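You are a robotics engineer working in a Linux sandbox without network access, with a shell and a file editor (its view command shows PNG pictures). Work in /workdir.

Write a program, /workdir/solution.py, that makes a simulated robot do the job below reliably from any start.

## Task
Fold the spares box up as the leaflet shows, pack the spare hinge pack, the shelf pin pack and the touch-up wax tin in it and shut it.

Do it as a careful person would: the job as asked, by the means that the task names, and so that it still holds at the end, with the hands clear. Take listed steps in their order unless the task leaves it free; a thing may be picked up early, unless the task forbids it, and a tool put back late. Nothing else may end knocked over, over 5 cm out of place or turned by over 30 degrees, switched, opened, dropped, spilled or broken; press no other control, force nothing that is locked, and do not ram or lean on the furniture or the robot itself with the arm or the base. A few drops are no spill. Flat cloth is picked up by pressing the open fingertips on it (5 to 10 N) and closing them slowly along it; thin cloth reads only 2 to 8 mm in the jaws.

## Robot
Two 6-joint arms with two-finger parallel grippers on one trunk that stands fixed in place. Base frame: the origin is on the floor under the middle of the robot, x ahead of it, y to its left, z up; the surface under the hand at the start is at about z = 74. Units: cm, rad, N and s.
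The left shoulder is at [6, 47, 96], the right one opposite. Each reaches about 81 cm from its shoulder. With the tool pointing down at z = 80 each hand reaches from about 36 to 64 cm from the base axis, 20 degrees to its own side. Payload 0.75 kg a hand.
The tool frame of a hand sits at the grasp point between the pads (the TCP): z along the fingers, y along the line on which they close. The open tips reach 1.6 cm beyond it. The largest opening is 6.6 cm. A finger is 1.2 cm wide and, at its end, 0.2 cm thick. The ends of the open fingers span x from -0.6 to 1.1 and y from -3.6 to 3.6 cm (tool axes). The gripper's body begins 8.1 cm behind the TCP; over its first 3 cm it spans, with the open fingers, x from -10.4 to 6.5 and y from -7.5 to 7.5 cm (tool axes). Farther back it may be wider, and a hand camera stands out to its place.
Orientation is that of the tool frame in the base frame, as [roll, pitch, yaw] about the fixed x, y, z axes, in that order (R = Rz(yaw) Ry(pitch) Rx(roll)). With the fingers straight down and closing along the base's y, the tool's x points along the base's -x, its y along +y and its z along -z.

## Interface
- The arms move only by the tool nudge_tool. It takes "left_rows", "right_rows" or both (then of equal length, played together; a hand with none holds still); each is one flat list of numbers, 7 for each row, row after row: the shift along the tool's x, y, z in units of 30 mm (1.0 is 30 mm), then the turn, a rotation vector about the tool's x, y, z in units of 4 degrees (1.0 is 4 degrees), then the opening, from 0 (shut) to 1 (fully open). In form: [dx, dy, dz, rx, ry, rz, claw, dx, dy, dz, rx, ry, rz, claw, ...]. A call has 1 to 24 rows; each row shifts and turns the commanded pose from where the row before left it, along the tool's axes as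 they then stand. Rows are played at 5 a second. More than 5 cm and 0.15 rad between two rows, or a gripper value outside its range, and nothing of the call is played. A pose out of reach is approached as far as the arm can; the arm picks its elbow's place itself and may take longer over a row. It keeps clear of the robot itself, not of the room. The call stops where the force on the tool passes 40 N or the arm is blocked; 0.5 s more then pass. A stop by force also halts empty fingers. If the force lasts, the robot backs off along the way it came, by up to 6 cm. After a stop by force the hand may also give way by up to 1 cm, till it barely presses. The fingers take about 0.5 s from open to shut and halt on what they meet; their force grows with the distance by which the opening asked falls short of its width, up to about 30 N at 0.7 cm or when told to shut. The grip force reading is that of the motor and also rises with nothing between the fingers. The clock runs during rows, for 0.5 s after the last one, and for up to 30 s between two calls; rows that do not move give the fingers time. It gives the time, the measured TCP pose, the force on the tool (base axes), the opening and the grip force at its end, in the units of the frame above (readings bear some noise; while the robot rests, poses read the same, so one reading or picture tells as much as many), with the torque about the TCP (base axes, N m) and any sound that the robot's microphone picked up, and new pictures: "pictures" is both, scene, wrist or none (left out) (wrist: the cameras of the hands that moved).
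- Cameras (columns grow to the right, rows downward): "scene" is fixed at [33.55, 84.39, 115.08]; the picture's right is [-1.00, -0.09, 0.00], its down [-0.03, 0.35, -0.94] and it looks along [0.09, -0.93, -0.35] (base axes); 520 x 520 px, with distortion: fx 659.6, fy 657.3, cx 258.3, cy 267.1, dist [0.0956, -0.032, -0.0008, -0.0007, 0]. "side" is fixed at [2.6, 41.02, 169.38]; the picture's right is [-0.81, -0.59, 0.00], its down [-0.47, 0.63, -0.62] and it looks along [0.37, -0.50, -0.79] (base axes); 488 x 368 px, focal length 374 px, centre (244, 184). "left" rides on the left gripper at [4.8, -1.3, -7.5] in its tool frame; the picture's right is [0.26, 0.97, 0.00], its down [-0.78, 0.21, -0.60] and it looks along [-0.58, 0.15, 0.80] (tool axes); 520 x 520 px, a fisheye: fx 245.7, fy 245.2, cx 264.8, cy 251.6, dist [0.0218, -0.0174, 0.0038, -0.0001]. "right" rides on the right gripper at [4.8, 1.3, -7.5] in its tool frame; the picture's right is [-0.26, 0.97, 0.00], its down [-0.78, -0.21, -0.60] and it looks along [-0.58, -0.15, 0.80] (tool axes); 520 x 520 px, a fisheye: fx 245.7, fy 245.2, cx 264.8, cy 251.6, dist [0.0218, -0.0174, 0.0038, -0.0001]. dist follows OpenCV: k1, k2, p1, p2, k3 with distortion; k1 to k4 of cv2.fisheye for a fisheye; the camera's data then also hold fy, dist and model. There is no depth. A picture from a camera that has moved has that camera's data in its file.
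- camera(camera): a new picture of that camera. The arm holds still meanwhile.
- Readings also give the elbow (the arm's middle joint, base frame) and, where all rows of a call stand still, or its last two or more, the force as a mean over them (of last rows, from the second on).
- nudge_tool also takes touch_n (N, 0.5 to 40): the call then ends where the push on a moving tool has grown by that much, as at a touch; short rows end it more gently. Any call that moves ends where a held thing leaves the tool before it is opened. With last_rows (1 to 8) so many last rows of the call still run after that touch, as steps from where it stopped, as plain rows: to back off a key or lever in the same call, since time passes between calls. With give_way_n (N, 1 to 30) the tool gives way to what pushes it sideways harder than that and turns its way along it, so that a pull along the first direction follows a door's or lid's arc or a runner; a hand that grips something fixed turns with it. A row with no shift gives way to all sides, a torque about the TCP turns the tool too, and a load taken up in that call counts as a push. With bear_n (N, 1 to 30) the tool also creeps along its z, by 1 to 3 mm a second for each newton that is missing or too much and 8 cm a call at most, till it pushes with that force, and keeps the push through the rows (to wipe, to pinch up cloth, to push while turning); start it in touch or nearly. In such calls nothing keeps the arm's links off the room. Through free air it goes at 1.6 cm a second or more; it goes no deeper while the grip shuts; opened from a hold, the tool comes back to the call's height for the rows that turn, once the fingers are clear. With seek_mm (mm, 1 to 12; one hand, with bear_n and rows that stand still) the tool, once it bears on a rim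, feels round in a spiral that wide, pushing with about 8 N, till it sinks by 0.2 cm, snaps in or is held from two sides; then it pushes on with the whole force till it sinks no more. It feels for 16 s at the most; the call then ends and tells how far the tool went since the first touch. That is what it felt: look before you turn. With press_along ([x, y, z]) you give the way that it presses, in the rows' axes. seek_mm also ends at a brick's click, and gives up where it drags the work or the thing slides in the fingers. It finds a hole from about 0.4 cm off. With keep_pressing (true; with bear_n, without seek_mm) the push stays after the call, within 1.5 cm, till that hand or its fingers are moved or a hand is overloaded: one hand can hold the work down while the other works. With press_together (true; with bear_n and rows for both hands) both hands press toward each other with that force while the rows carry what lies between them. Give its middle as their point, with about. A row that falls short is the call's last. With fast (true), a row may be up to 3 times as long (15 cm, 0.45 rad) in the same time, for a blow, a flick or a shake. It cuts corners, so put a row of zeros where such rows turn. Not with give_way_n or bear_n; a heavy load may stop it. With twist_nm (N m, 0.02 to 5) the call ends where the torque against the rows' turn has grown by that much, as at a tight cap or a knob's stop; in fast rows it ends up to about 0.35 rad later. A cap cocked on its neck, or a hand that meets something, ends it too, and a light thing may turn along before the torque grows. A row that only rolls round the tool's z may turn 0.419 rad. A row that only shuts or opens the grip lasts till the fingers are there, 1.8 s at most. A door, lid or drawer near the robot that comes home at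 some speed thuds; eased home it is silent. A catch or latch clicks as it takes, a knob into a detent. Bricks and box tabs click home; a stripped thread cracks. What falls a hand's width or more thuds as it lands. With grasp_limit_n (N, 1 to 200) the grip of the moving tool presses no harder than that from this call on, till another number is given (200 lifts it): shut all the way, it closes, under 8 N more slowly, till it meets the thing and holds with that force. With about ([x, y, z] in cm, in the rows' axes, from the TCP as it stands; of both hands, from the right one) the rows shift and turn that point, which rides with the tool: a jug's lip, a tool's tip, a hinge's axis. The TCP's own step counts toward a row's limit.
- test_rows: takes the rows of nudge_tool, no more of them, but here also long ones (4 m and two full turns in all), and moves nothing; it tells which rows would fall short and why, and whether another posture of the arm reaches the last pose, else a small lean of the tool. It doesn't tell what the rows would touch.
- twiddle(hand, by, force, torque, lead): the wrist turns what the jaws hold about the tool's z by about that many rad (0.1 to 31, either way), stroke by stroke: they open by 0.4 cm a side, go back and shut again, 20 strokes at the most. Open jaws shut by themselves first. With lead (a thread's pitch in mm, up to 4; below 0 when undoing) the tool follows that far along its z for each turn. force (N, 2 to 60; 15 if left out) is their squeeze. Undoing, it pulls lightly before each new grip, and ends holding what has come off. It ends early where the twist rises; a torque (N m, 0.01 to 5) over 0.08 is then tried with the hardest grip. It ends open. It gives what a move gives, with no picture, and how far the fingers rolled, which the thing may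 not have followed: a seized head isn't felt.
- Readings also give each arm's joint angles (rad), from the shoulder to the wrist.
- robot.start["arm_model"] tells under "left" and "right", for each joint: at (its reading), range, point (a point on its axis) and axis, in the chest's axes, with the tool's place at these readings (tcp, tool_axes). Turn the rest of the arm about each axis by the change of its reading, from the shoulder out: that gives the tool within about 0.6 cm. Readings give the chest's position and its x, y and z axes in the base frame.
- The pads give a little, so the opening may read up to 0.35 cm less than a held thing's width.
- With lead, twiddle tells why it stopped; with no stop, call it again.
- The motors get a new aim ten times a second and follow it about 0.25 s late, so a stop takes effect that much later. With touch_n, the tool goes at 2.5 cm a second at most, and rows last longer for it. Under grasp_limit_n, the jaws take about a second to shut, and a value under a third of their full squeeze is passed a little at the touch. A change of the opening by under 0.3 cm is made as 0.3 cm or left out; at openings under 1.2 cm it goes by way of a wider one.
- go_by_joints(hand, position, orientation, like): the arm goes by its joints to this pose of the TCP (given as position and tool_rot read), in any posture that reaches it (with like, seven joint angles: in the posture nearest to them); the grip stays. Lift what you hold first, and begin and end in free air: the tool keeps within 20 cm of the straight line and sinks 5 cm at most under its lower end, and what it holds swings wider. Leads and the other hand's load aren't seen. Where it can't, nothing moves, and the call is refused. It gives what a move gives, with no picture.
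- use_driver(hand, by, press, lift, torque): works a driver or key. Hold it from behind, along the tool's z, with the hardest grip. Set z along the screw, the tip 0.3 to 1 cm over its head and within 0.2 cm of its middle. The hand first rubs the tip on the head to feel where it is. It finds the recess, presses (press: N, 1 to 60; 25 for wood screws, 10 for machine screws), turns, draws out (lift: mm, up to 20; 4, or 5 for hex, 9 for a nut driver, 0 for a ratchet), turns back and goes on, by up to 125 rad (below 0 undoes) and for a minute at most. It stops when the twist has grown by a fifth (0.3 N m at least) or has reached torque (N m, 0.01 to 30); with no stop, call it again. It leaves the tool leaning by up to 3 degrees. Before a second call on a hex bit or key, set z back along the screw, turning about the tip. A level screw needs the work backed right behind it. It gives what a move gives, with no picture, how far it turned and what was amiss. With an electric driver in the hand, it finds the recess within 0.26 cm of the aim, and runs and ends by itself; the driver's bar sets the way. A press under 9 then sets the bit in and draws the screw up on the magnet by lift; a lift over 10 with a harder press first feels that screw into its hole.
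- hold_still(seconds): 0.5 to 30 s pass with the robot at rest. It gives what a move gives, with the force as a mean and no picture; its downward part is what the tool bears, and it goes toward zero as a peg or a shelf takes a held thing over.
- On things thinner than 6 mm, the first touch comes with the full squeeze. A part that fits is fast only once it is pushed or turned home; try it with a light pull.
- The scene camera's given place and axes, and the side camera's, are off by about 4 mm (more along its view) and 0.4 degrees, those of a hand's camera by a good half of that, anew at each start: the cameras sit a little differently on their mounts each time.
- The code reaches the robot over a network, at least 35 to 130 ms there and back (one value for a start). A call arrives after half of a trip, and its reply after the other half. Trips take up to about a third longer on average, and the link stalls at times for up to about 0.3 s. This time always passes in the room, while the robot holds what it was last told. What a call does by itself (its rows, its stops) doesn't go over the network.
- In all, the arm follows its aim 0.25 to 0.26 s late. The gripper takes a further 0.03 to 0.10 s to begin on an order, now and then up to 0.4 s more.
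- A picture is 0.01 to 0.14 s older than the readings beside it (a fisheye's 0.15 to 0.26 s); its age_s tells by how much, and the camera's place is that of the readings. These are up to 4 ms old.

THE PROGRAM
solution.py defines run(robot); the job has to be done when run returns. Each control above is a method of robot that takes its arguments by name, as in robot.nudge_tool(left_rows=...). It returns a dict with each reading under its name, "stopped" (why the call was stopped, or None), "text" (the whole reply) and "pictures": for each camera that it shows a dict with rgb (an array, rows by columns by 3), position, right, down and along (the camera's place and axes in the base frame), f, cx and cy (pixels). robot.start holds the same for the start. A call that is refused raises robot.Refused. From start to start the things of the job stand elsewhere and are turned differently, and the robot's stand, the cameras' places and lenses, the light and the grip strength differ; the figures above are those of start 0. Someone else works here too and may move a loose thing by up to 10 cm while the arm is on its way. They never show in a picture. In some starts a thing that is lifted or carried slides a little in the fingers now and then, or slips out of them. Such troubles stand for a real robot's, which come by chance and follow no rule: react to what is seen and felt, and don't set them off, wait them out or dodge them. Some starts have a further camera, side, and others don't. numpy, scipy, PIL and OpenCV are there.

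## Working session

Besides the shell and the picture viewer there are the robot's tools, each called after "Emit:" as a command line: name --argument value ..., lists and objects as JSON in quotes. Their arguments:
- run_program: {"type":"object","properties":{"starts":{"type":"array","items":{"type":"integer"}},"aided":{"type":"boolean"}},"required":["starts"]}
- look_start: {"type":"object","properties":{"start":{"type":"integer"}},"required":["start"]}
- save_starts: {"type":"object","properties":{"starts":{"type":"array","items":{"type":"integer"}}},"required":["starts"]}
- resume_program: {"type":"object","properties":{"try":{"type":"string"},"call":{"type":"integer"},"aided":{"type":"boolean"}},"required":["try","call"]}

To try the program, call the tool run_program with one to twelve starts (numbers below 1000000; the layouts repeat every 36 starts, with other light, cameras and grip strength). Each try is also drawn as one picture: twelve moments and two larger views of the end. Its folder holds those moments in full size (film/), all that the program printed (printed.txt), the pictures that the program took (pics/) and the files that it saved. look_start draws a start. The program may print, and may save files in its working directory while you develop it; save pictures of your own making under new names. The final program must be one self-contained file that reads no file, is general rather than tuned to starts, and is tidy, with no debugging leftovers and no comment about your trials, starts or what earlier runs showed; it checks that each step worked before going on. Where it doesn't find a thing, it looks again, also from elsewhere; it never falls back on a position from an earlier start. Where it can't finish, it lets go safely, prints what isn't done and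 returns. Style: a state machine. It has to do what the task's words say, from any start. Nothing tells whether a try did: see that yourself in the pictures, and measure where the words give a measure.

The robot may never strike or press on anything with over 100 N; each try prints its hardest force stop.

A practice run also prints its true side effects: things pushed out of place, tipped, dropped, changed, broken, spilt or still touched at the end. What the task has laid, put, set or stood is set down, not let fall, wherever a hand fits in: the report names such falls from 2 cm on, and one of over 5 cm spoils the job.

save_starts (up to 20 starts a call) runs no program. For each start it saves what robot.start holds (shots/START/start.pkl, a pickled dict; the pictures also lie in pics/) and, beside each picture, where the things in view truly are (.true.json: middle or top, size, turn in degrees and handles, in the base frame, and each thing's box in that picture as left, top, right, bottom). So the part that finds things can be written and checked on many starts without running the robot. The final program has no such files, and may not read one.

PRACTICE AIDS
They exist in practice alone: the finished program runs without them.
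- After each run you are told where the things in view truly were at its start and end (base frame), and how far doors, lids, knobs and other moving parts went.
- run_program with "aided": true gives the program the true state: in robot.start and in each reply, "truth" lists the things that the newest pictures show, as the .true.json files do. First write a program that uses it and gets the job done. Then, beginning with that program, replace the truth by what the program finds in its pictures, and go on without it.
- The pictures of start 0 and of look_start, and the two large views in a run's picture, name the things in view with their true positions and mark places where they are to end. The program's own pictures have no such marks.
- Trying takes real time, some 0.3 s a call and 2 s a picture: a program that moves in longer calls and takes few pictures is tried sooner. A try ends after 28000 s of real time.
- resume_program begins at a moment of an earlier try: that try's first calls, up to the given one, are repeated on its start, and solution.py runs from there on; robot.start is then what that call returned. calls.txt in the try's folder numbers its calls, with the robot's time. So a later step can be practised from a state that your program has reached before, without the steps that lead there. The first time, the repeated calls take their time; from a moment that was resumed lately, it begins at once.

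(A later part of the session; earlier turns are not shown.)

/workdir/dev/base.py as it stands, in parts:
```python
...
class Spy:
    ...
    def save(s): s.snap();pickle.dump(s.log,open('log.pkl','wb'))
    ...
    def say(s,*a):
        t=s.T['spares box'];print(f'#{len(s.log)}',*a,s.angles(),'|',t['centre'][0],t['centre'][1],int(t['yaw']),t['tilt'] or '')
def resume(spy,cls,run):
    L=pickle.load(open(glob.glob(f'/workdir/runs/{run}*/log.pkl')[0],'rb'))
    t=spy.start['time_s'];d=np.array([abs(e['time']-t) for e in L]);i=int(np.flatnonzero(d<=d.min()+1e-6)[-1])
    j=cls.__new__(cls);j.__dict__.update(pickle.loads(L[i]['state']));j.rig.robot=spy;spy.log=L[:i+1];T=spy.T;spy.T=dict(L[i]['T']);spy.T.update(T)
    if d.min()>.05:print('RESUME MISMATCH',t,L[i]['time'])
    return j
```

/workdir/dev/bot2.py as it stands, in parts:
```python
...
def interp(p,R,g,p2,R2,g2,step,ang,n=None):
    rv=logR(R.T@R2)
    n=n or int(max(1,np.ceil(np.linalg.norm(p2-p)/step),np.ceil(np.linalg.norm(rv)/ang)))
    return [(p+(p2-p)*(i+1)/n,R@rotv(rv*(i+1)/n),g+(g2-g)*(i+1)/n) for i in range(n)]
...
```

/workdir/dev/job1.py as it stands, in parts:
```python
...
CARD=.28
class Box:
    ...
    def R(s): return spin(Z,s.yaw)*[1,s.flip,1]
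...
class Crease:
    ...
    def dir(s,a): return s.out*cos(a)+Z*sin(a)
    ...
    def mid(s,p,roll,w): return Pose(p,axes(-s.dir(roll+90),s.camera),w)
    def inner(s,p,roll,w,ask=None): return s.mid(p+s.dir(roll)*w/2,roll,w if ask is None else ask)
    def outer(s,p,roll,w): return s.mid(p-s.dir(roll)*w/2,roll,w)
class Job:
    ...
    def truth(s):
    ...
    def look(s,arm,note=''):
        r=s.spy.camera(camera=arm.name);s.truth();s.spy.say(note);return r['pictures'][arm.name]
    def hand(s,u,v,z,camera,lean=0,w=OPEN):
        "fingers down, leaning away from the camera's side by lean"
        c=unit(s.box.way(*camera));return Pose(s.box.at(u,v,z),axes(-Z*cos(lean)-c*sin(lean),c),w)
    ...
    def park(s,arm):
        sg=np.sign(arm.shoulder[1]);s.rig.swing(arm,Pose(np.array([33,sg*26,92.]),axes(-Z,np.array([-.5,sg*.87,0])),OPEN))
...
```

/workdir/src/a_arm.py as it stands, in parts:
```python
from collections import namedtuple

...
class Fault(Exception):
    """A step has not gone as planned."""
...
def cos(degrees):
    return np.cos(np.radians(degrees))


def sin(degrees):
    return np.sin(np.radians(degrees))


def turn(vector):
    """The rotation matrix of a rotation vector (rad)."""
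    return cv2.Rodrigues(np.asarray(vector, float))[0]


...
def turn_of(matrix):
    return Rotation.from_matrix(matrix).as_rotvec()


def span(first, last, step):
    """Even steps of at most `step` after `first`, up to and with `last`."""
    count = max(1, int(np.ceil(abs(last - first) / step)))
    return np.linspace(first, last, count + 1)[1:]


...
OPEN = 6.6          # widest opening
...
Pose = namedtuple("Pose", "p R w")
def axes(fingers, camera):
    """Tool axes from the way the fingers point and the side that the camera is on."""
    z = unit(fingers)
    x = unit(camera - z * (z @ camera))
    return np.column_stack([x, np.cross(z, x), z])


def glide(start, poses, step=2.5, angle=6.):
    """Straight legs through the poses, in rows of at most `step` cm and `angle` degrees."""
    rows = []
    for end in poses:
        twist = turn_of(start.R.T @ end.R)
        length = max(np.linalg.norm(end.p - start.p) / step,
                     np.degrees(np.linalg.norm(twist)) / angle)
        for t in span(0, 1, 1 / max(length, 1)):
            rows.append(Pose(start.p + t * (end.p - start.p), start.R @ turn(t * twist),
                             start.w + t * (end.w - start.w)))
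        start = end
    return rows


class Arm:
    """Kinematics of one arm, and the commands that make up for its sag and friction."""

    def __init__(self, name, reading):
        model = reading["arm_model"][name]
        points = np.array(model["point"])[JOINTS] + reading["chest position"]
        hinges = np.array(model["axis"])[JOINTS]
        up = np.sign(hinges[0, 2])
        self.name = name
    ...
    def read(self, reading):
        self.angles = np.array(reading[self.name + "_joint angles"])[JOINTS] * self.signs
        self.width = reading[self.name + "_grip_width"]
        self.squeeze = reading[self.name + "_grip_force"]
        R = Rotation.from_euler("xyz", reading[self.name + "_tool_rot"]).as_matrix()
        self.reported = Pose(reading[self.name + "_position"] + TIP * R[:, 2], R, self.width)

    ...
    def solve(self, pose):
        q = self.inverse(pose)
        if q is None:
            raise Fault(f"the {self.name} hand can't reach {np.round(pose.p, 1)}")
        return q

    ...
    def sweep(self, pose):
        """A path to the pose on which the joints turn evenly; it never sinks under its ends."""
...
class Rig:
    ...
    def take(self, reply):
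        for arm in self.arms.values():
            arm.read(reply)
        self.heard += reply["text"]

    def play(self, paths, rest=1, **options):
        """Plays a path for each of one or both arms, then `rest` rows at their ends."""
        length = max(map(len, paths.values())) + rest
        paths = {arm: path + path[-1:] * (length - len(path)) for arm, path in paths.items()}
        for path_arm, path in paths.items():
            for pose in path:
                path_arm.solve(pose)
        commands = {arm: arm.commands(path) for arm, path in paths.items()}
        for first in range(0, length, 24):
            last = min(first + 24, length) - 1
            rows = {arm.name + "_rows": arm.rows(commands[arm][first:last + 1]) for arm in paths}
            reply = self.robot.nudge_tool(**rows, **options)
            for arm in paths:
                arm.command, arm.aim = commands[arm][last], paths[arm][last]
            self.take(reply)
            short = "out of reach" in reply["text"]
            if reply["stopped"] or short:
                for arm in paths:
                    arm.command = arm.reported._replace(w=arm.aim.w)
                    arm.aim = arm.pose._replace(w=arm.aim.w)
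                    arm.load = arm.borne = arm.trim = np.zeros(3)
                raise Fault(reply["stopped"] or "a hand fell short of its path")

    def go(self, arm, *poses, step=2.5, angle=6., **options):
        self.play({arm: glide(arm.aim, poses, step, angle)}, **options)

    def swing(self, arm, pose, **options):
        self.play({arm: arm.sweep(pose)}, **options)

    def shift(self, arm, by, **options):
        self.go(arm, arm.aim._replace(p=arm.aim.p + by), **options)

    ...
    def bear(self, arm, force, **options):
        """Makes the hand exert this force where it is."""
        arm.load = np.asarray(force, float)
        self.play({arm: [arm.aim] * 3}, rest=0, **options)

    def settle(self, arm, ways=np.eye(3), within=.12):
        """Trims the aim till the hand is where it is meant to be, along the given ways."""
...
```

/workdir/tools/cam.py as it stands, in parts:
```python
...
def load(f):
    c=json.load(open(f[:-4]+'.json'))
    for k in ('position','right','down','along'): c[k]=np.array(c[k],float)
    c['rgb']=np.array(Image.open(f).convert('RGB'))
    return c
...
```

Emit:
resume_program --try "024_start35" --call 40 --aided true

```text
start 35: the program ran to its end; ended at 313 s after 134 calls; force stops 0; side effects: none; picture: runs/025_start35/film.png
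truly, at the start (base frame, cm): spares box middle [37.0, -6.8, 74.1], turned -10.0 degrees; spare hinge pack middle [43.9, -41.1, 75.2], turned -14.0 degrees; spares box inside top [37.1, -6.7, 74.3], turned -10.0 degrees; shelf pin pack middle [34.0, -39.6, 75.1], turned -86.0 degrees; touch-up wax tin middle [58.3, 32.4, 75.2], turned 144.0 degrees; spares box back wall middle [39.1, 4.3, 74.1], turned to -0.0 degrees (shut 90.0, open 0.0); spares box left back ear middle [27.0, 6.5, 74.1], turned to 0.0 degrees (shut 90.0, open 0.0); spares box left side middle [24.9, -4.6, 74.1], turned to 0.0 degrees (shut 90.0, open 0.0); spares box lid middle [41.0, 14.9, 74.1], turned to 0.0 degrees (shut 90.0, open 0.0); spares box left lid wing middle [30.0, 17.3, 74.1], turned to 0.0 degrees (shut 90.0, open 0.0); spares box right back ear middle [51.2, 2.0, 74.1], turned to 0.0 degrees (shut 90.0, open 0.0); spares box right side middle [49.1, -9.0, 74.1], turned to 0.0 degrees (shut 90.0, open 0.0); spares box right lid wing middle [52.2, 13.2, 74.1], turned to 0.0 degrees (shut 90.0, open 0.0); spares box front wall middle [35.0, -18.0, 74.1], turned to -0.0 degrees (shut 90.0, open 0.0); spares box left front ear middle [22.9, -15.7, 74.1], turned to -0.0 degrees (shut 90.0, open 0.0); spares box inner wall middle [33.9, -23.8, 74.1], turned to -0.0 degrees (shut 90.0, open 0.0)
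truly, at the end (base frame, cm): spares box middle [37.1, -5.8, 74.2], turned -10.0 degrees; spare hinge pack middle [43.9, -41.1, 75.2], turned -14.0 degrees; spares box inside top [37.1, -5.7, 74.3], turned -10.0 degrees; shelf pin pack middle [34.0, -39.6, 75.1], turned -86.0 degrees; touch-up wax tin middle [58.3, 32.4, 75.2], turned 144.0 degrees; spares box inner wall middle [34.1, -22.5, 75.4], turned to 28.2 degrees (shut 90.0, open 0.0); spares box wall top middle [34.6, -19.9, 74.2], turned to 0.8 degrees (shut 90.0, open 0.0); spares box front wall middle [35.1, -17.0, 74.2], turned to -0.4 degrees (shut 90.0, open 0.0); spares box right front ear middle [46.9, -19.0, 75.6], turned to 0.0 degrees (shut 90.0, open 0.0); spares box left front ear middle [23.0, -14.8, 74.2], turned to 0.1 degrees (shut 90.0, open 0.0); spares box left lid wing middle [30.0, 18.2, 74.6], turned to 13.1 degrees (shut 90.0, open 0.0); spares box lid flap middle [42.8, 25.9, 75.1], turned to 25.3 degrees (shut 90.0, open 0.0); spares box right side middle [48.9, -7.9, 75.6], turned to 31.7 degrees (shut 90.0, open 0.0); spares box left side middle [25.0, -3.7, 74.2], turned to 0.1 degrees (shut 90.0, open 0.0); spares box lid middle [41.0, 15.9, 74.1], turned to 0.0 degrees (shut 90.0, open 0.0); spares box left back ear middle [27.0, 7.4, 74.2], turned to 0.2 degrees (shut 90.0, open 0.0)
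truly, parts that move: spares box back wall turns from 90 (shut) to 0 (open) degrees: -0 at the start, -0.1 to -0 on the way, 0 at the end; spares box left back ear turns from 90 (shut) to 0 (open) degrees: 0 at the start, 0 to 0.2 on the way, 0.2 at the end; spares box left side turns from 90 (shut) to 0 (open) degrees: 0 at the start, 0 to 0.1 on the way, 0.1 at the end; spares box lid turns from 90 (shut) to 0 (open) degrees: 0 at the start, 0 to 0.1 on the way, 0 at the end; spares box left lid wing turns from 90 (shut) to 0 (open) degrees: 0 at the start, 0 to 41.1 on the way, 13.1 at the end; spares box right back ear turns from 90 (shut) to 0 (open) degrees: 0 at the start, 0 to 0.2 on the way, 0.2 at the end; spares box right side turns from 90 (shut) to 0 (open) degrees: 0 at the start, 0 to 66.9 on the way, 31.7 at the end; spares box right lid wing turns from 90 (shut) to 0 (open) degrees: 0 at the start, 0 to 20.8 on the way, 16.1 at the end
lid flap 0 [2 5.16 5N 4][32 0.41 0N 1]0 [2 5.16 4N 4][31 1.59 0N 1]1 [2 5.21 5N 5][31 2.48 0N 4]4 [2 5.32 8N 8][52 4.16 8N 58]25 #84 flap=25 | 37.1 -7.4 -10 
right lid wing 1 [2 6.10 8N 6][31 2.48 0N 9]9 [2 6.32 8N 15][49 1.51 0N 21]16 #106 flap=25 rw=16 | 36.5 -7.5 -6 
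left lid wing 1 [2 5.56 9N 6][32 4.81 8N 41]13 #119 flap=25 lw=13 rw=16 | 36.9 -7.8 -7 
right side 0 [2 5.83 9N 5][31 3.29 0N 6]6 [2 6.13 8N 10][50 1.76 0N 13]12 [2 6.02 9N 17][51 4.78 9N 67]32 #151 rs=32 flap=25 lw=13 rw=16? | 36.7 -7.0 -10 
inner wall 0 [2 5.94 9N 3][32 5.56 9N 23]8 [2 5.81 9N 10][52 4.97 9N 61]28 #176 rs=32 in=28 flap=25 lw=13 rw=16? | 37.1 -5.8 -10
```

```bash
cd /workdir; python3 - <<'E'
s=open('src/a_arm.py').read()
a=s.index('def glide');b=s.index('class Arm')
s=s[:a]+'''def between(start, end, t):
    return Pose(start.p + t * (end.p - start.p), start.R @ turn(t * turn_of(start.R.T @ end.R)),
                start.w + t * (end.w - start.w))


def strides(start, end, step, angle):
    """How many rows of at most `step` cm and `angle` degrees lie between two poses."""
    twist = np.degrees(np.linalg.norm(turn_of(start.R.T @ end.R)))
    return max(1, int(np.ceil(max(np.linalg.norm(end.p - start.p) / step, twist / angle) - 1e-6)))


def glide(start, poses, step=2.5, angle=6.):
    """Straight legs through the poses."""
    rows = []
    for end in poses:
        count = strides(start, end, step, angle)
        rows += [between(start, end, (k + 1) / count) for k in range(count)]
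        start = end
    return rows


'''+s[b:]
a=s.index('        length = max(map(len, paths.values())) + rest');b=s.index('        commands = {arm: arm.commands')
s=s[:a]+'''        length = max(map(len, paths.values())) + rest
        keys = {arm: [arm.aim] + path + path[-1:] * (length - len(path)) for arm, path in paths.items()}
        counts = [max(strides(*key[k:k + 2], 3, 6.7) for key in keys.values()) for k in range(length)]
        paths = {arm: [between(*key[k:k + 2], (i + 1) / count) for k, count in enumerate(counts)
                       for i in range(count)] for arm, key in keys.items()}
        length = sum(counts)
        for arm, path in paths.items():
            for pose in path:
                arm.solve(pose)
'''+s[b:]
open('src/a_arm.py','w').write(s)
E
cat > dev/job2.py <<'E'
from job1 import *
import job1
SIDES={'right side':((9.65,-4),(1,0),(0,-1),5.33),'left side':((-9.65,-4),(-1,0),(0,-1),5.33),'lid flap':((0,30.27),(0,1),(-1,0),4.43),'right lid wing':((9.2,23.5),(1,0),(0,1),4.5),'left lid wing':((-9.2,23.5),(-1,0),(0,1),4.5),'inner wall':((0,-14.65),(0,-1),(-1,0),4.95)}
class Job(job1.Job):
    def st(s,arm,name):
        print(f"[{arm.width:.2f} {arm.squeeze:.0f}N {s.spy.T[name]['now']:.0f}]",end='')
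    def touch(s,arm,v):
        cam=(0,-1 if arm is s.front else 1)
        s.rig.swing(arm,s.hand(0,v,6,cam,w=0),rest=3);s.rig.go(arm,s.hand(0,v,1.2,cam,w=0),rest=0);s.rig.go(arm,s.hand(0,v,-.6,cam,w=0),step=.3,rest=2)
        dz=arm.pose.p[2]-74.28;arm.hand+=dz;print(arm.name,'dz',round(dz,2));s.rig.go(arm,s.hand(0,v,6,cam,w=OPEN))
    def straddle(s,arm,c,edge,gap,w,roll,press):
        rig=s.rig
        rig.go(arm,c.outer(c.at(edge+gap,arm.aim.p[2]-74),roll,w),c.outer(c.at(edge+gap,1.5),roll,w),step=1.2,rest=0)
        rig.go(arm,c.outer(c.at(edge+gap,.6),roll,w),step=.3);rig.settle(arm,c.out)
        pivot=c.at(edge+gap-w,.2);rig.go(arm,c.inner(pivot,roll,w),step=.2,rest=0);arm.load=-press*Z;arm.trim=0*Z
        return pivot
    def leave(s,arm,c,w):
        arm.load=0*Z;s.rig.play({arm:[arm.aim]*2+[arm.aim._replace(w=w)]*2+[arm.aim._replace(p=arm.aim.p+Z*k*.5,w=OPEN) for k in(1,2,3)]},rest=0)
        s.rig.go(arm,c.mid(c.at(.5,8),0,OPEN),step=1.5,rest=3)
    def lift(s,arm,c,name,rest):
        rig=s.rig;edge=c.length*cos(rest)+.14*sin(rest);w=OPEN;gap=min(.6,(w-edge)*.32);r0=-3 if rest<3 else -2.2
        pivot=s.straddle(arm,c,edge,gap,w,r0,22)
        rig.play({arm:[c.inner(pivot,r0,w)]*4+[c.inner(pivot,a,w-gap*min(k,2)/2,w-.4*k) for k,a in((1,-2.4),(1,-2.2),(2,-1.8),(2,-1.4),(3,-1),(3,-.4),(4,.5),(4,2))]},rest=0,grasp_limit_n=10)
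        w=arm.width;pivot=arm.aim.p-c.dir(2)*w/2;top=32 if rest<3 else 52
        rig.play({arm:[c.inner(pivot,a,w,0) for a in span(2,top,4)]},rest=0);s.st(arm,name)
        rig.play({arm:[c.inner(pivot,a,w,arm.width-.6) for a in span(top,max(top-33,8),6)]},rest=0)
        s.leave(arm,c,min(OPEN,w+.7))
    def crease(s,arm,c,name,rest,target,dwell=0):
        rig=s.rig;L=c.length;edge=L*cos(rest)+CARD/2*sin(rest);w=min(OPEN,edge+.6+L-1.1);h=L*sin(rest)
        pivot=s.straddle(arm,c,edge,.6,w,-1.5,20);d=w-edge-.6
        def width(a,r): return d*cos(r)+L*cos(a-r)+CARD/2*sin(a-r) if a-r<90 else (d*sin(a)+CARD/2)/sin(a-r)
        top=45 if d<L-2 else 38
        plan=[(r+np.degrees(np.arcsin(min(.87,(h+d*sin(r))/L))),r) for r in span(0,top,4)]
        if rest>55: plan=[(rest+(top+60-rest)*r/top,r) for a,r in plan]
        plan+=[(a,top) for a in span(plan[-1][0],target,5)]
        path=[c.inner(pivot,-1.5,w)]*3+[c.inner(pivot,0,x) for x in span(w,w-.6,.3)]+[c.inner(pivot,r,width(a,r),max(0,width(a,r)-.5-.4*a/160)) for a,r in plan]
        rig.play({arm:path},rest=2,grasp_limit_n=30);print(f'd={d:.1f} plan {width(*plan[-1]):.1f}',end='');s.st(arm,name)
        if dwell: s.spy.hold_still(seconds=dwell);print('dwell',end='');s.st(arm,name)
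        w1=width(*plan[-1]);w2=min(OPEN,d+2.5)
        rig.play({arm:[c.inner(pivot,top*min(1,2-2*t),w1+min(1,1.5*t)*(w2-w1)) for t in span(0,1,.08)]},rest=0)
        s.leave(arm,c,w2)
    def flange(s,arm,name,want=85,target=160,dwell=0,tries=9):
        args=SIDES[name];c=Crease(s.box,*args);s.rig.swing(arm,c.mid(c.at(1.5,8),0,OPEN),rest=3);print(name,end=' ')
        for k in range(tries):
            s.spy.camera(camera=arm.name);s.truth();c=Crease(s.box,*args);a=s.box.angle[name];print(f' {a:.0f}',end='')
            if a>want or k==tries-1:break
            if a<28: s.lift(arm,c,name,a)
            else: s.crease(arm,c,name,a,target if a>55 else 135,dwell)
        s.spy.say()
    def drag(s,x,y,yaw=0):
        rig=s.rig;hands=((s.front,-4,(0,-1)),(s.back,20,(0,1)))
        at=lambda z:{a:s.hand(0,v,z,cam,12,0) for a,v,cam in hands}
        rig.play({a:a.sweep(p) for a,p in at(8).items()},rest=3);s.look(s.front)
        rig.play({a:glide(a.aim,[p]) for a,p in at(1.2).items()},rest=0)
        for a,v,c in hands:a.load=-8*Z
        rig.play({a:glide(a.aim,[p],.3) for a,p in at(.3).items()},rest=1)
        o,y0=s.box.origin,s.box.yaw;goal=np.array([x,y,74.]);paths={a:[] for a,v,c in hands}
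        for t in span(0,1,1/max(np.linalg.norm(goal-o)/.8,abs(yaw-y0)/2)):
            s.box.origin=o+t*(goal-o);s.box.yaw=y0+t*(yaw-y0)
            for a,p in at(.3).items():paths[a].append(p)
        for a in paths: way=paths[a][-1].p-a.aim.p;a.load=-8*Z+4*way/max(1,np.linalg.norm(way))
        rig.play(paths,rest=2)
        for a in paths:a.load=0*Z
        rig.play({a:[a.aim]*3+glide(a.aim,[p],1) for a,p in at(8).items()},rest=3);s.look(s.front,'dragged')
    def joints(s,arm,pose):
        job1.Job.joints(s,arm,pose);arm.meant=arm.angles+arm.offset
E
cat > solution.py <<'E'
import sys; sys.path.insert(0,'/workdir/dev')
from job2 import *
def run(robot):
    spy=Spy(robot);j=spy.job=resume(spy,Job,'025') if robot.start['time_s']>0 else Job(spy)
    try: job(j)
    finally: spy.save()
def job(s):
    F,B=s.front,s.back
    s.flange(F,'right side',tries=3)
    s.flange(F,'right side',want=120,tries=2,dwell=25)
    s.drag(40,-5,4);s.park(B)
    s.flange(F,'left side')
E
grep -c . runs/025*/calls.txt; tail -2 runs/025*/calls.txt
```

```text
174
173 312.4 s nudge_tool
174 312.5 s camera
```

Emit:
resume_program --try "025_start35" --call 174 --aided true

```text
start 35: the program crashed; ended at 372 s after 27 calls; force stops 0; side effects: spares box right side is still touched; picture: runs/026_start35/film.png
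truly, at the start (base frame, cm): spares box middle [37.0, -6.8, 74.1], turned -10.0 degrees; spare hinge pack middle [43.9, -41.1, 75.2], turned -14.0 degrees; spares box inside top [37.1, -6.7, 74.3], turned -10.0 degrees; shelf pin pack middle [34.0, -39.6, 75.1], turned -86.0 degrees; touch-up wax tin middle [58.3, 32.4, 75.2], turned 144.0 degrees; spares box back wall middle [39.1, 4.3, 74.1], turned to -0.0 degrees (shut 90.0, open 0.0); spares box left back ear middle [27.0, 6.5, 74.1], turned to 0.0 degrees (shut 90.0, open 0.0); spares box left side middle [24.9, -4.6, 74.1], turned to 0.0 degrees (shut 90.0, open 0.0); spares box lid middle [41.0, 14.9, 74.1], turned to 0.0 degrees (shut 90.0, open 0.0); spares box left lid wing middle [30.0, 17.3, 74.1], turned to 0.0 degrees (shut 90.0, open 0.0); spares box right back ear middle [51.2, 2.0, 74.1], turned to 0.0 degrees (shut 90.0, open 0.0); spares box right side middle [49.1, -9.0, 74.1], turned to 0.0 degrees (shut 90.0, open 0.0); spares box right lid wing middle [52.2, 13.2, 74.1], turned to 0.0 degrees (shut 90.0, open 0.0); spares box front wall middle [35.0, -18.0, 74.1], turned to -0.0 degrees (shut 90.0, open 0.0); spares box left front ear middle [22.9, -15.7, 74.1], turned to -0.0 degrees (shut 90.0, open 0.0); spares box inner wall middle [33.9, -23.8, 74.1], turned to -0.0 degrees (shut 90.0, open 0.0)
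truly, at the end (base frame, cm): spares box middle [36.3, -5.5, 74.1], turned -12.0 degrees; spare hinge pack middle [43.9, -41.1, 75.2], turned -14.0 degrees; spares box inside top [36.3, -5.3, 74.3], turned -12.0 degrees; shelf pin pack middle [34.0, -39.6, 75.1], turned -86.0 degrees; touch-up wax tin middle [58.3, 32.4, 75.2], turned 144.0 degrees; spares box right side middle [44.0, -7.1, 76.2], turned to 131.0 degrees (shut 90.0, open 0.0); spares box right front ear middle [41.7, -18.2, 76.2], turned to -0.9 degrees (shut 90.0, open 0.0); spares box front wall middle [34.0, -16.6, 74.2], turned to 0.1 degrees (shut 90.0, open 0.0); spares box wall top middle [33.3, -19.5, 74.2], turned to 1.2 degrees (shut 90.0, open 0.0); spares box inner wall middle [32.8, -22.1, 75.4], turned to 27.6 degrees (shut 90.0, open 0.0); spares box right back ear middle [46.4, 3.9, 76.2], turned to -0.9 degrees (shut 90.0, open 0.0); spares box back wall middle [38.6, 5.6, 74.2], turned to 0.0 degrees (shut 90.0, open 0.0); spares box left side middle [24.2, -3.0, 74.2], turned to 0.2 degrees (shut 90.0, open 0.0); spares box left front ear middle [21.9, -14.0, 74.2], turned to 0.2 degrees (shut 90.0, open 0.0); spares box left lid wing middle [30.0, 18.8, 74.6], turned to 13.2 degrees (shut 90.0, open 0.0); spares box lid flap middle [43.0, 26.1, 75.1], turned to 25.3 degrees (shut 90.0, open 0.0)
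truly, parts that move: spares box back wall turns from 90 (shut) to 0 (open) degrees: -0 at the start, -0.1 to -0 on the way, 0 at the end; spares box left back ear turns from 90 (shut) to 0 (open) degrees: 0 at the start, 0 to 0.2 on the way, 0.2 at the end; spares box left side turns from 90 (shut) to 0 (open) degrees: 0 at the start, 0 to 0.2 on the way, 0.2 at the end; spares box lid turns from 90 (shut) to 0 (open) degrees: 0 at the start, 0 to 0.1 on the way, 0 at the end; spares box left lid wing turns from 90 (shut) to 0 (open) degrees: 0 at the start, 0 to 41.1 on the way, 13.2 at the end; spares box right back ear turns from 90 (shut) to 0 (open) degrees: 0 at the start, -9.1 to 0.2 on the way, -0.9 at the end; spares box right side turns from 90 (shut) to 0 (open) degrees: 0 at the start, 0 to 140.8 on the way, 131 at the end; spares box right lid wing turns from 90 (shut) to 0 (open) degrees: 0 at the start, 0 to 20.8 on the way, 16.1 at the end
RESUME MISMATCH 312.5 312.4
right side  32d=1.4 plan 1.1[0.32 1N 130] 69d=4.0 plan 1.8[1.16 7N 141] 79#196 rs=79 in=28 flap=25 lw=13 rw=16? | 36.3 -5.5 -12 
right side  79Traceback (most recent call last):
  File "<frozen runpy>", line 203, in _run_module_as_main
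  File "<frozen runpy>", line 88, in _run_code
  File "solution.py", line 5, in run
    try: job(j)
         ~~~^^^
  File "solution.py", line 10, in job
    s.flange(F,'right side',want=120,tries=2,dwell=25)
    ~~~~~~~~^^^^^^^^^^^^^^^^^^^^^^^^^^^^^^^^^^^^^^^^^^
  File "/workdir/dev/job2.py", line 48, in flange
    else: s.crease(arm,c,name,a,target if a>55 else 135,dwell)
          ~~~~~~~~^^^^^^^^^^^^^^^^^^^^^^^^^^^^^^^^^^^^^^^^^^^^
  File "/workdir/dev/job2.py", line 37, in crease
    rig.play({arm:path},rest=2,grasp_limit_n=30);print(f'd={d:.1f} plan {width(*plan[-1]):.1f}',end='');s.st(arm,name)
    ~~~~~~~~^^^^^^^^^^^^^^^^^^^^^^^^^^^^^^^^^^^^
  File "/workdir/src/a_arm.py", line 257, in play
    raise Fault(reply["stopped"] or "a hand fell short of its path")
base.Fault: stopped in row 24 (right hand): the held thing left the tool; the commanded pose is now the measured one
```

```bash
cd /workdir; python3 - <<'E'
s=open('src/a_arm.py').read()
a=s.index('    def play(self');b=s.index('    def go(self')
s=s[:a]+'''    def play(self, paths, rest=1, carrying=False, **options):
        """Plays a path for each of one or both arms, then `rest` rows at their ends.

        Card that slides out of the jaws ends a call; unless `carrying`, the paths then go on.
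        """
        length = max(map(len, paths.values())) + rest
        keys = {arm: [arm.aim] + path + path[-1:] * (length - len(path))
                for arm, path in paths.items()}
        counts = [max(strides(*key[k:k + 2], 3, 6.7) for key in keys.values())
                  for k in range(length)]
        paths = {arm: [between(*key[k:k + 2], (i + 1) / count) for k, count in enumerate(counts)
                       for i in range(count)] for arm, key in keys.items()}
        for arm, path in paths.items():
            for pose in path:
                arm.solve(pose)
        commands = {arm: arm.commands(path) for arm, path in paths.items()}
        first = 0
        while first < sum(counts):
            end = min(first + 24, sum(counts))
            rows = {arm.name + "_rows": arm.rows(commands[arm][first:end]) for arm in paths}
            reply = self.robot.nudge_tool(**rows, **options)
            for arm in paths:
                arm.command, arm.aim = commands[arm][end - 1], paths[arm][end - 1]
            self.take(reply)
            trouble = reply["stopped"] or "out of reach" in reply["text"] and "a hand fell short"
            if trouble:
                slid = re.search(r"row (\\d+).*left the tool", trouble)
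                for arm in paths:
                    arm.command = arm.reported._replace(w=arm.aim.w)
                if slid and not carrying:
                    end = first + int(slid[1]) - 1
                else:
                    for arm in paths:
                        arm.aim = arm.pose._replace(w=arm.aim.w)
                        arm.load = arm.borne = arm.trim = np.zeros(3)
                    raise Fault(trouble)
            first = end

'''+s[b:]
s=s.replace("from collections import namedtuple","import re\nfrom collections import namedtuple")
open('src/a_arm.py','w').write(s)
s=open('dev/job2.py').read()
s=s.replace("    def drag(s,x,y","""    def hold(s,arm,u,v,lean=25,press=18):
        cam=(0,1 if arm is s.front else -1);at=lambda z:s.hand(u,v,z+.6*sin(lean),cam,-lean,0)
        s.rig.swing(arm,at(9),rest=1);s.rig.go(arm,at(1.2),step=1.5,rest=0);s.rig.go(arm,at(.28),step=.3,rest=0);s.rig.bear(arm,-press*Z)
    def release(s,arm):
        s.rig.bear(arm,0*Z);s.rig.shift(arm,9*Z,step=1.5,rest=0)
    def push(s,arm,name,top,lean=12,dwell=0):
        rig=s.rig;uv,out,cam,L=SIDES[name];c=Crease(s.box,uv,out,(0,1 if arm is s.front else -1),L);rest=s.box.angle[name];w=4.5;r=3.9
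        R=axes(-Z*cos(lean)+c.camera*sin(lean),c.camera)
        def pad(x,z): return Pose(c.at(x-w/2,z),R,w)
        def at(a):
            if a<=90: return pad(L*cos(a)+.14*sin(a),max(.7,L*sin(a)-np.interp(a,[30,90],[2,L-r-.14])))
            return pad(r*cos(a)+.14*sin(a),.14+r*sin(a)-.14*cos(a))
        p=at(rest);p=p._replace(p=p.p+c.out*.9)
        rig.swing(arm,p._replace(p=np.r_[p.p[:2],82]));rig.go(arm,p,step=1.2,rest=0)
        rig.play({arm:glide(p,[at(rest)],.4)+[at(a) for a in span(rest,top-12,5)]},rest=0);s.st(arm,name)
        arm.load=-7*Z;rig.play({arm:[at(a) for a in span(top-12,top,3)]},rest=2);s.st(arm,name);rig.settle(arm,Z,.06);s.st(arm,name);print('z',round(arm.pose.p[2]-arm.aim.p[2],2),end=' ')
        if dwell: s.spy.hold_still(seconds=dwell);print('dwell',end='');s.st(arm,name)
        arm.load=arm.trim=0*Z;rig.play({arm:[at(a) for a in span(top,75,7)]},rest=0);rig.shift(arm,(82-arm.aim.p[2])*Z,rest=3);s.look(arm,'pushed')
    def ear(s,arm,su,sv,top,lean=8):
        rig=s.rig;name=f"{'left' if su<0 else 'right'} {'front' if sv<0 else 'back'} ear";rest=s.box.angle[name]
        def pose(a,b,w,z=2.8): return s.hand(su*(9.65-a+w/2),sv*(8.32-b),z,(0,-sv),-lean,w)
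        def at(t):
            k=.65*abs(cos(t))+1.5*abs(sin(t))+.14;a=3.6*sin(t)-k*cos(t)-.65;b=-3.6*cos(t)-k*sin(t)
            return pose(a,b,max(1.3,a+.9))
        t0=rest-20;p=at(t0);rig.swing(arm,p._replace(p=np.r_[p.p[:2],82]));rig.go(arm,p,step=1.2,rest=0)
        rig.play({arm:[at(t) for t in span(t0,110,6)]},rest=0);s.st(arm,name)
        w=6*sin(top)+.28;rig.go(arm,pose(3.3,5.3,4.2),step=.6,rest=0);s.st(arm,name)
        rig.play({arm:[pose(w-.14,5.3,w)]},rest=3);s.st(arm,name)
        rig.go(arm,pose(3.3,5.3,4.2),at(110),at(90),at(70),step=1,rest=0);rig.shift(arm,(82-arm.aim.p[2])*Z,rest=3);s.look(arm,'ear')
    def drag(s,x,y""")
open('dev/job2.py','w').write(s)
E
cat > dev/dry.py <<'E'
"dry run of solution.job from a logged moment with a robot that tracks perfectly: python3 dev/dry.py RUN call"
import sys;sys.path[:0]=['/workdir','/workdir/dev']
import solution,base,pickle,glob,numpy as np
class Fake:
    Refused=RuntimeError
    def __init__(s,e): s.start=dict(e['r']);s.r=dict(e['r']);s.n=0;s.rows=0
    def reply(s):
        r=dict(s.r,stopped=None,text='',pictures={'left':None,'right':None,'scene':None});return r
    def nudge_tool(s,**k):
        s.n+=1
        for h in('left','right'):
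            if h+'_rows' in k:
                R=np.reshape(k[h+'_rows'],(-1,7));s.rows+=len(R)
                if (np.linalg.norm(R[:,:3],axis=1)*3>5).any() or (np.linalg.norm(R[:,3:6],axis=1)*4>8.59).any(): print('ROW TOO LONG',h,s.n,np.linalg.norm(R[:,3:6],axis=1).max()*4)
        return s.reply()
    def __getattr__(s,n): return lambda **k:s.reply()
L=pickle.load(open(glob.glob(f'/workdir/runs/{sys.argv[1]}*/log.pkl')[0],'rb'));e=L[int(sys.argv[2])-1]
base.Arm.pose=property(lambda a:a.aim);base.Spy.save=lambda s:None;base.Spy.snap=lambda s:None
f=Fake(e);solution.run(f);print('\ncalls',f.n,'rows',f.rows)
E
cat > solution.py <<'E'
import sys; sys.path.insert(0,'/workdir/dev')
from job2 import *
def run(robot):
    spy=Spy(robot);j=spy.job=resume(spy,Job,'026') if robot.start['time_s']>0 else Job(spy)
    try: job(j)
    finally: spy.save()
def job(s):
    F,B=s.front,s.back
    s.hold(B,0,4)
    s.push(F,'right side',150,dwell=25)
    s.push(F,'right side',162)
    s.release(B)
    s.drag(40,-5,4);s.park(B)
    s.flange(F,'left side',want=24)
    s.hold(B,0,4)
    s.push(F,'left side',162)
    s.ear(F,1,-1,155)
    s.ear(F,-1,-1,155)
E
python3 dev/dry.py 026 196 | cut -c1-200; grep -n camera runs/026*/calls.txt | tail -3
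```

```text
185:185 338.3 s camera
194:194 358.4 s camera
196:196 360.0 s cameraTraceback (most recent call last):
  File "/workdir/dev/dry.py", line 19, in <module>
    f=Fake(e);solution.run(f);print('\ncalls',f.n,'rows',f.rows)
              ~~~~~~~~~~~~^^^
  File "/workdir/solution.py", line 4, in run
    spy=Spy(robot);j=spy.job=resume(spy,Job,'026') if robot.start['time_s']>0 else Job(spy)
  File "/workdir/dev/base.py", line 10, in __init__
    s.robot=robot;s.start=robot.start;s.Refused=robot.Refused;s.log=[];s.T={};s.job=None;s.note(robot.start);s.time=robot.start['time_s']
                                                                                                                    ~~~~~~~~~~~^^^^^^^^^^
KeyError: 'time_s'
```

```bash
cd /workdir; python3 - <<'E'
s=open('dev/base.py').read()
a=s.index('def resume')
s=s[:a]+'''def logof(run): return pickle.load(open(glob.glob(f'/workdir/runs/{run}*/log.pkl')[0],'rb'))
def resume(spy,cls,run,call):
    L=logof(run);i=call-1
    j=cls.__new__(cls);j.__dict__.update(pickle.loads(L[i]['state']));j.rig.robot=spy;spy.log=L[:i+1];T=spy.T;spy.T=dict(L[i]['T']);spy.T.update(T)
    if abs(L[i]['time']-spy.start['time_s'])>.35:print('RESUME MISMATCH',spy.start['time_s'],L[i]['time'])
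    return j
'''
open('dev/base.py','w').write(s)
import pickle,glob
d=glob.glob('runs/026*')[0];L=pickle.load(open(d+'/log.pkl','rb'));C=[l.split()[3] for l in open(d+'/calls.txt')];print(len(L),len(C))
N=[];i=0
for c in C:
    while i<len(L) and L[i]['kind']!=c and L[i]['kind']=='camera':i+=1
    if i<len(L) and L[i]['kind']==c:N.append(L[i]);i+=1
    else:N.append(dict(N[-1],kind=c))
print(len(N),[ (k+1,N[k]['time']) for k in(192,193,194)]);pickle.dump(N,open(d+'/log.pkl','wb'))
s=open('dev/dry.py').read()
s=s.replace("L=pickle.load(open(glob.glob(f'/workdir/runs/{sys.argv[1]}*/log.pkl')[0],'rb'));e=L[int(sys.argv[2])-1]","L=base.logof(solution.FROM[0]);e=[e for e in L[:solution.FROM[1]] if e['kind']!='camera'][-1]")
open('dev/dry.py','w').write(s)
s=open('solution.py').read()
s=s.replace("def run(","FROM='026',194\ndef run(").replace("Job,'026')","Job,*FROM)")
open('solution.py','w').write(s)
E
python3 dev/dry.py | cut -c1-200
```

```text
203 201
201 [(193, 358.2), (194, 358.2), (195, 359.9)]
[6.51 0N 79][6.51 0N 79][6.51 0N 79]z 0.0 dwell[6.51 0N 79]#208 pushed rs=79? in=28? flap=25? lw=13? rw=16? | 36.3 -5.5 -12 
[6.51 0N 79][6.51 0N 79][6.51 0N 79]z 0.0 #215 pushed rs=79? in=28? flap=25? lw=13? rw=16? | 36.3 -5.5 -12 
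#220  rs=79? in=28? flap=25? lw=13? rw=16? | 36.3 -5.5 -12 
#225 dragged rs=79? in=28? flap=25? lw=13? rw=16? | 36.3 -5.5 -12 
left side  0[6.51 0N 0] 0[6.51 0N 0] 0[6.51 0N 0] 0[6.51 0N 0] 0[6.51 0N 0] 0[6.51 0N 0] 0[6.51 0N 0] 0[6.51 0N 0] 0#300 rs=79? in=28? flap=25? lw=13? rw=16? | 36.3 -5.5 -12 
[6.51 0N 0][6.51 0N 0][6.51 0N 0]z 0.0 #314 pushed rs=79? in=28? flap=25? lw=13? rw=16? | 36.3 -5.5 -12 
[6.51 0N -0][6.51 0N -0][6.51 0N -0]#322 ear rs=79? in=28? flap=25? lw=13? rw=16? | 36.3 -5.5 -12 
[6.51 0N 0][6.51 0N 0][6.51 0N 0]#330 ear rs=79? in=28? flap=25? lw=13? rw=16? | 36.3 -5.5 -12 

calls 119 rows 1033
```

Emit:
resume_program --try "026_start35" --call 194 --aided true

```text
start 35: the program ran to its end; ended at 573 s after 91 calls; force stops 0; side effects: spares box is still touched; picture: runs/027_start35/film.png
truly, at the start (base frame, cm): spares box middle [37.0, -6.8, 74.1], turned -10.0 degrees; spare hinge pack middle [43.9, -41.1, 75.2], turned -14.0 degrees; spares box inside top [37.1, -6.7, 74.3], turned -10.0 degrees; shelf pin pack middle [34.0, -39.6, 75.1], turned -86.0 degrees; touch-up wax tin middle [58.3, 32.4, 75.2], turned 144.0 degrees; spares box back wall middle [39.1, 4.3, 74.1], turned to -0.0 degrees (shut 90.0, open 0.0); spares box left back ear middle [27.0, 6.5, 74.1], turned to 0.0 degrees (shut 90.0, open 0.0); spares box left side middle [24.9, -4.6, 74.1], turned to 0.0 degrees (shut 90.0, open 0.0); spares box lid middle [41.0, 14.9, 74.1], turned to 0.0 degrees (shut 90.0, open 0.0); spares box left lid wing middle [30.0, 17.3, 74.1], turned to 0.0 degrees (shut 90.0, open 0.0); spares box right back ear middle [51.2, 2.0, 74.1], turned to 0.0 degrees (shut 90.0, open 0.0); spares box right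 side middle [49.1, -9.0, 74.1], turned to 0.0 degrees (shut 90.0, open 0.0); spares box right lid wing middle [52.2, 13.2, 74.1], turned to 0.0 degrees (shut 90.0, open 0.0); spares box front wall middle [35.0, -18.0, 74.1], turned to -0.0 degrees (shut 90.0, open 0.0); spares box left front ear middle [22.9, -15.7, 74.1], turned to -0.0 degrees (shut 90.0, open 0.0); spares box inner wall middle [33.9, -23.8, 74.1], turned to -0.0 degrees (shut 90.0, open 0.0)
truly, at the end (base frame, cm): spares box middle [39.3, -4.1, 74.1], turned 4.0 degrees; spare hinge pack middle [43.9, -41.1, 75.2], turned -14.0 degrees; spares box inside top [39.3, -3.9, 74.3], turned 4.0 degrees; shelf pin pack middle [34.0, -39.6, 75.1], turned -86.0 degrees; touch-up wax tin middle [59.9, 32.8, 75.2], turned 142.0 degrees; spares box left front ear middle [30.4, -16.0, 76.8], turned to -0.4 degrees (shut 90.0, open 0.0); spares box back wall middle [38.5, 7.2, 74.2], turned to 0.6 degrees (shut 90.0, open 0.0); spares box left side middle [29.6, -4.8, 76.8], turned to 88.7 degrees (shut 90.0, open 0.0); spares box right side middle [49.1, -3.4, 76.8], turned to 87.0 degrees (shut 90.0, open 0.0); spares box left back ear middle [27.1, 5.8, 76.8], turned to -36.5 degrees (shut 90.0, open 0.0); spares box right back ear middle [48.8, 7.8, 76.8], turned to -9.9 degrees (shut 90.0, open 0.0); spares box front wall middle [40.1, -15.4, 74.1], turned to -0.0 degrees (shut 90.0, open 0.0); spares box wall top middle [40.3, -18.4, 74.2], turned to 2.7 degrees (shut 90.0, open 0.0); spares box inner wall middle [40.4, -21.0, 75.5], turned to 26.5 degrees (shut 90.0, open 0.0); spares box lid middle [37.8, 18.0, 74.2], turned to -0.8 degrees (shut 90.0, open 0.0); spares box right front ear middle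 [49.7, -14.7, 76.8], turned to 1.8 degrees (shut 90.0, open 0.0)
truly, parts that move: spares box back wall turns from 90 (shut) to 0 (open) degrees: -0 at the start, -0 to 1.7 on the way, 0.6 at the end; spares box left back ear turns from 90 (shut) to 0 (open) degrees: 0 at the start, -73.9 to 0.3 on the way, -36.5 at the end; spares box left side turns from 90 (shut) to 0 (open) degrees: 0 at the start, 0 to 159.9 on the way, 88.7 at the end; spares box lid turns from 90 (shut) to 0 (open) degrees: 0 at the start, -0.8 to 0 on the way, -0.8 at the end; spares box left lid wing turns from 90 (shut) to 0 (open) degrees: 0 at the start, 0 to 13.3 on the way, 13.3 at the end; spares box right back ear turns from 90 (shut) to 0 (open) degrees: 0 at the start, -27.9 to 0.2 on the way, -9.9 at the end; spares box right side turns from 90 (shut) to 0 (open) degrees: 0 at the start, 0 to 147 on the way, 87 at the end; spares box right lid wing turns from 90 (shut) to 0 (open) degrees: 0 at the start, 0 to 16.3 on the way, 16.3 at the end
[4.43 0N 125][4.46 1N 138][4.46 1N 141]z 0.03 dwell[4.46 1N 143]#210 pushed rs=85 rfe=-8 rbe=-8 in=28 flap=25? lw=13? rw=16? | 36.3 -5.5 -12 
[4.43 0N 138][4.43 1N 144][4.46 1N 147]z 0.15 #220 pushed rs=87 rfe=-12 rbe=-12 in=28 flap=25? lw=13? rw=16? | 36.2 -5.6 -12 
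#225  rs=87 rfe=-12 rbe=-12 in=28 flap=25 lw=13 rw=16 | 36.2 -5.6 -12 
#230 dragged rs=86 rfe=-12 rbe=-12 in=28 flap=25 lw=13 rw=16 | 38.6 -4.5 -4 
left side  0[5.16 7N 35] 10[4.89 9N 64] 30#251 ls=30 rs=86 rfe=-11? rbe=-12? in=27 flap=25 lw=13 rw=16? | 39.6 -4.2 -3 
[4.59 3N 136][4.59 3N 146][4.59 2N 159]z -0.13 #268 pushed ls=88 rs=86 lfe=-37 rfe=-11 lbe=-37 rbe=-11 in=27 flap=25? lw=13? rw=16? | 39.6 -4.3 -3 
[4.21 0N 12][4.24 0N -2][2.89 0N -2]#276 ear ls=88 rs=87 lfe=-37 rfe=2 lbe=-37 rbe=-11 top=2 in=27 flap=25? lw=13? rw=16? | 39.3 -4.4 -5 
[4.13 0N 12][4.13 0N 11][2.81 0N 11]#285 ear ls=89 rs=87 rfe=2 lbe=-36 rbe=-10 top=3 in=26 flap=25? lw=13? rw=16? | 39.3 -4.1 4
```

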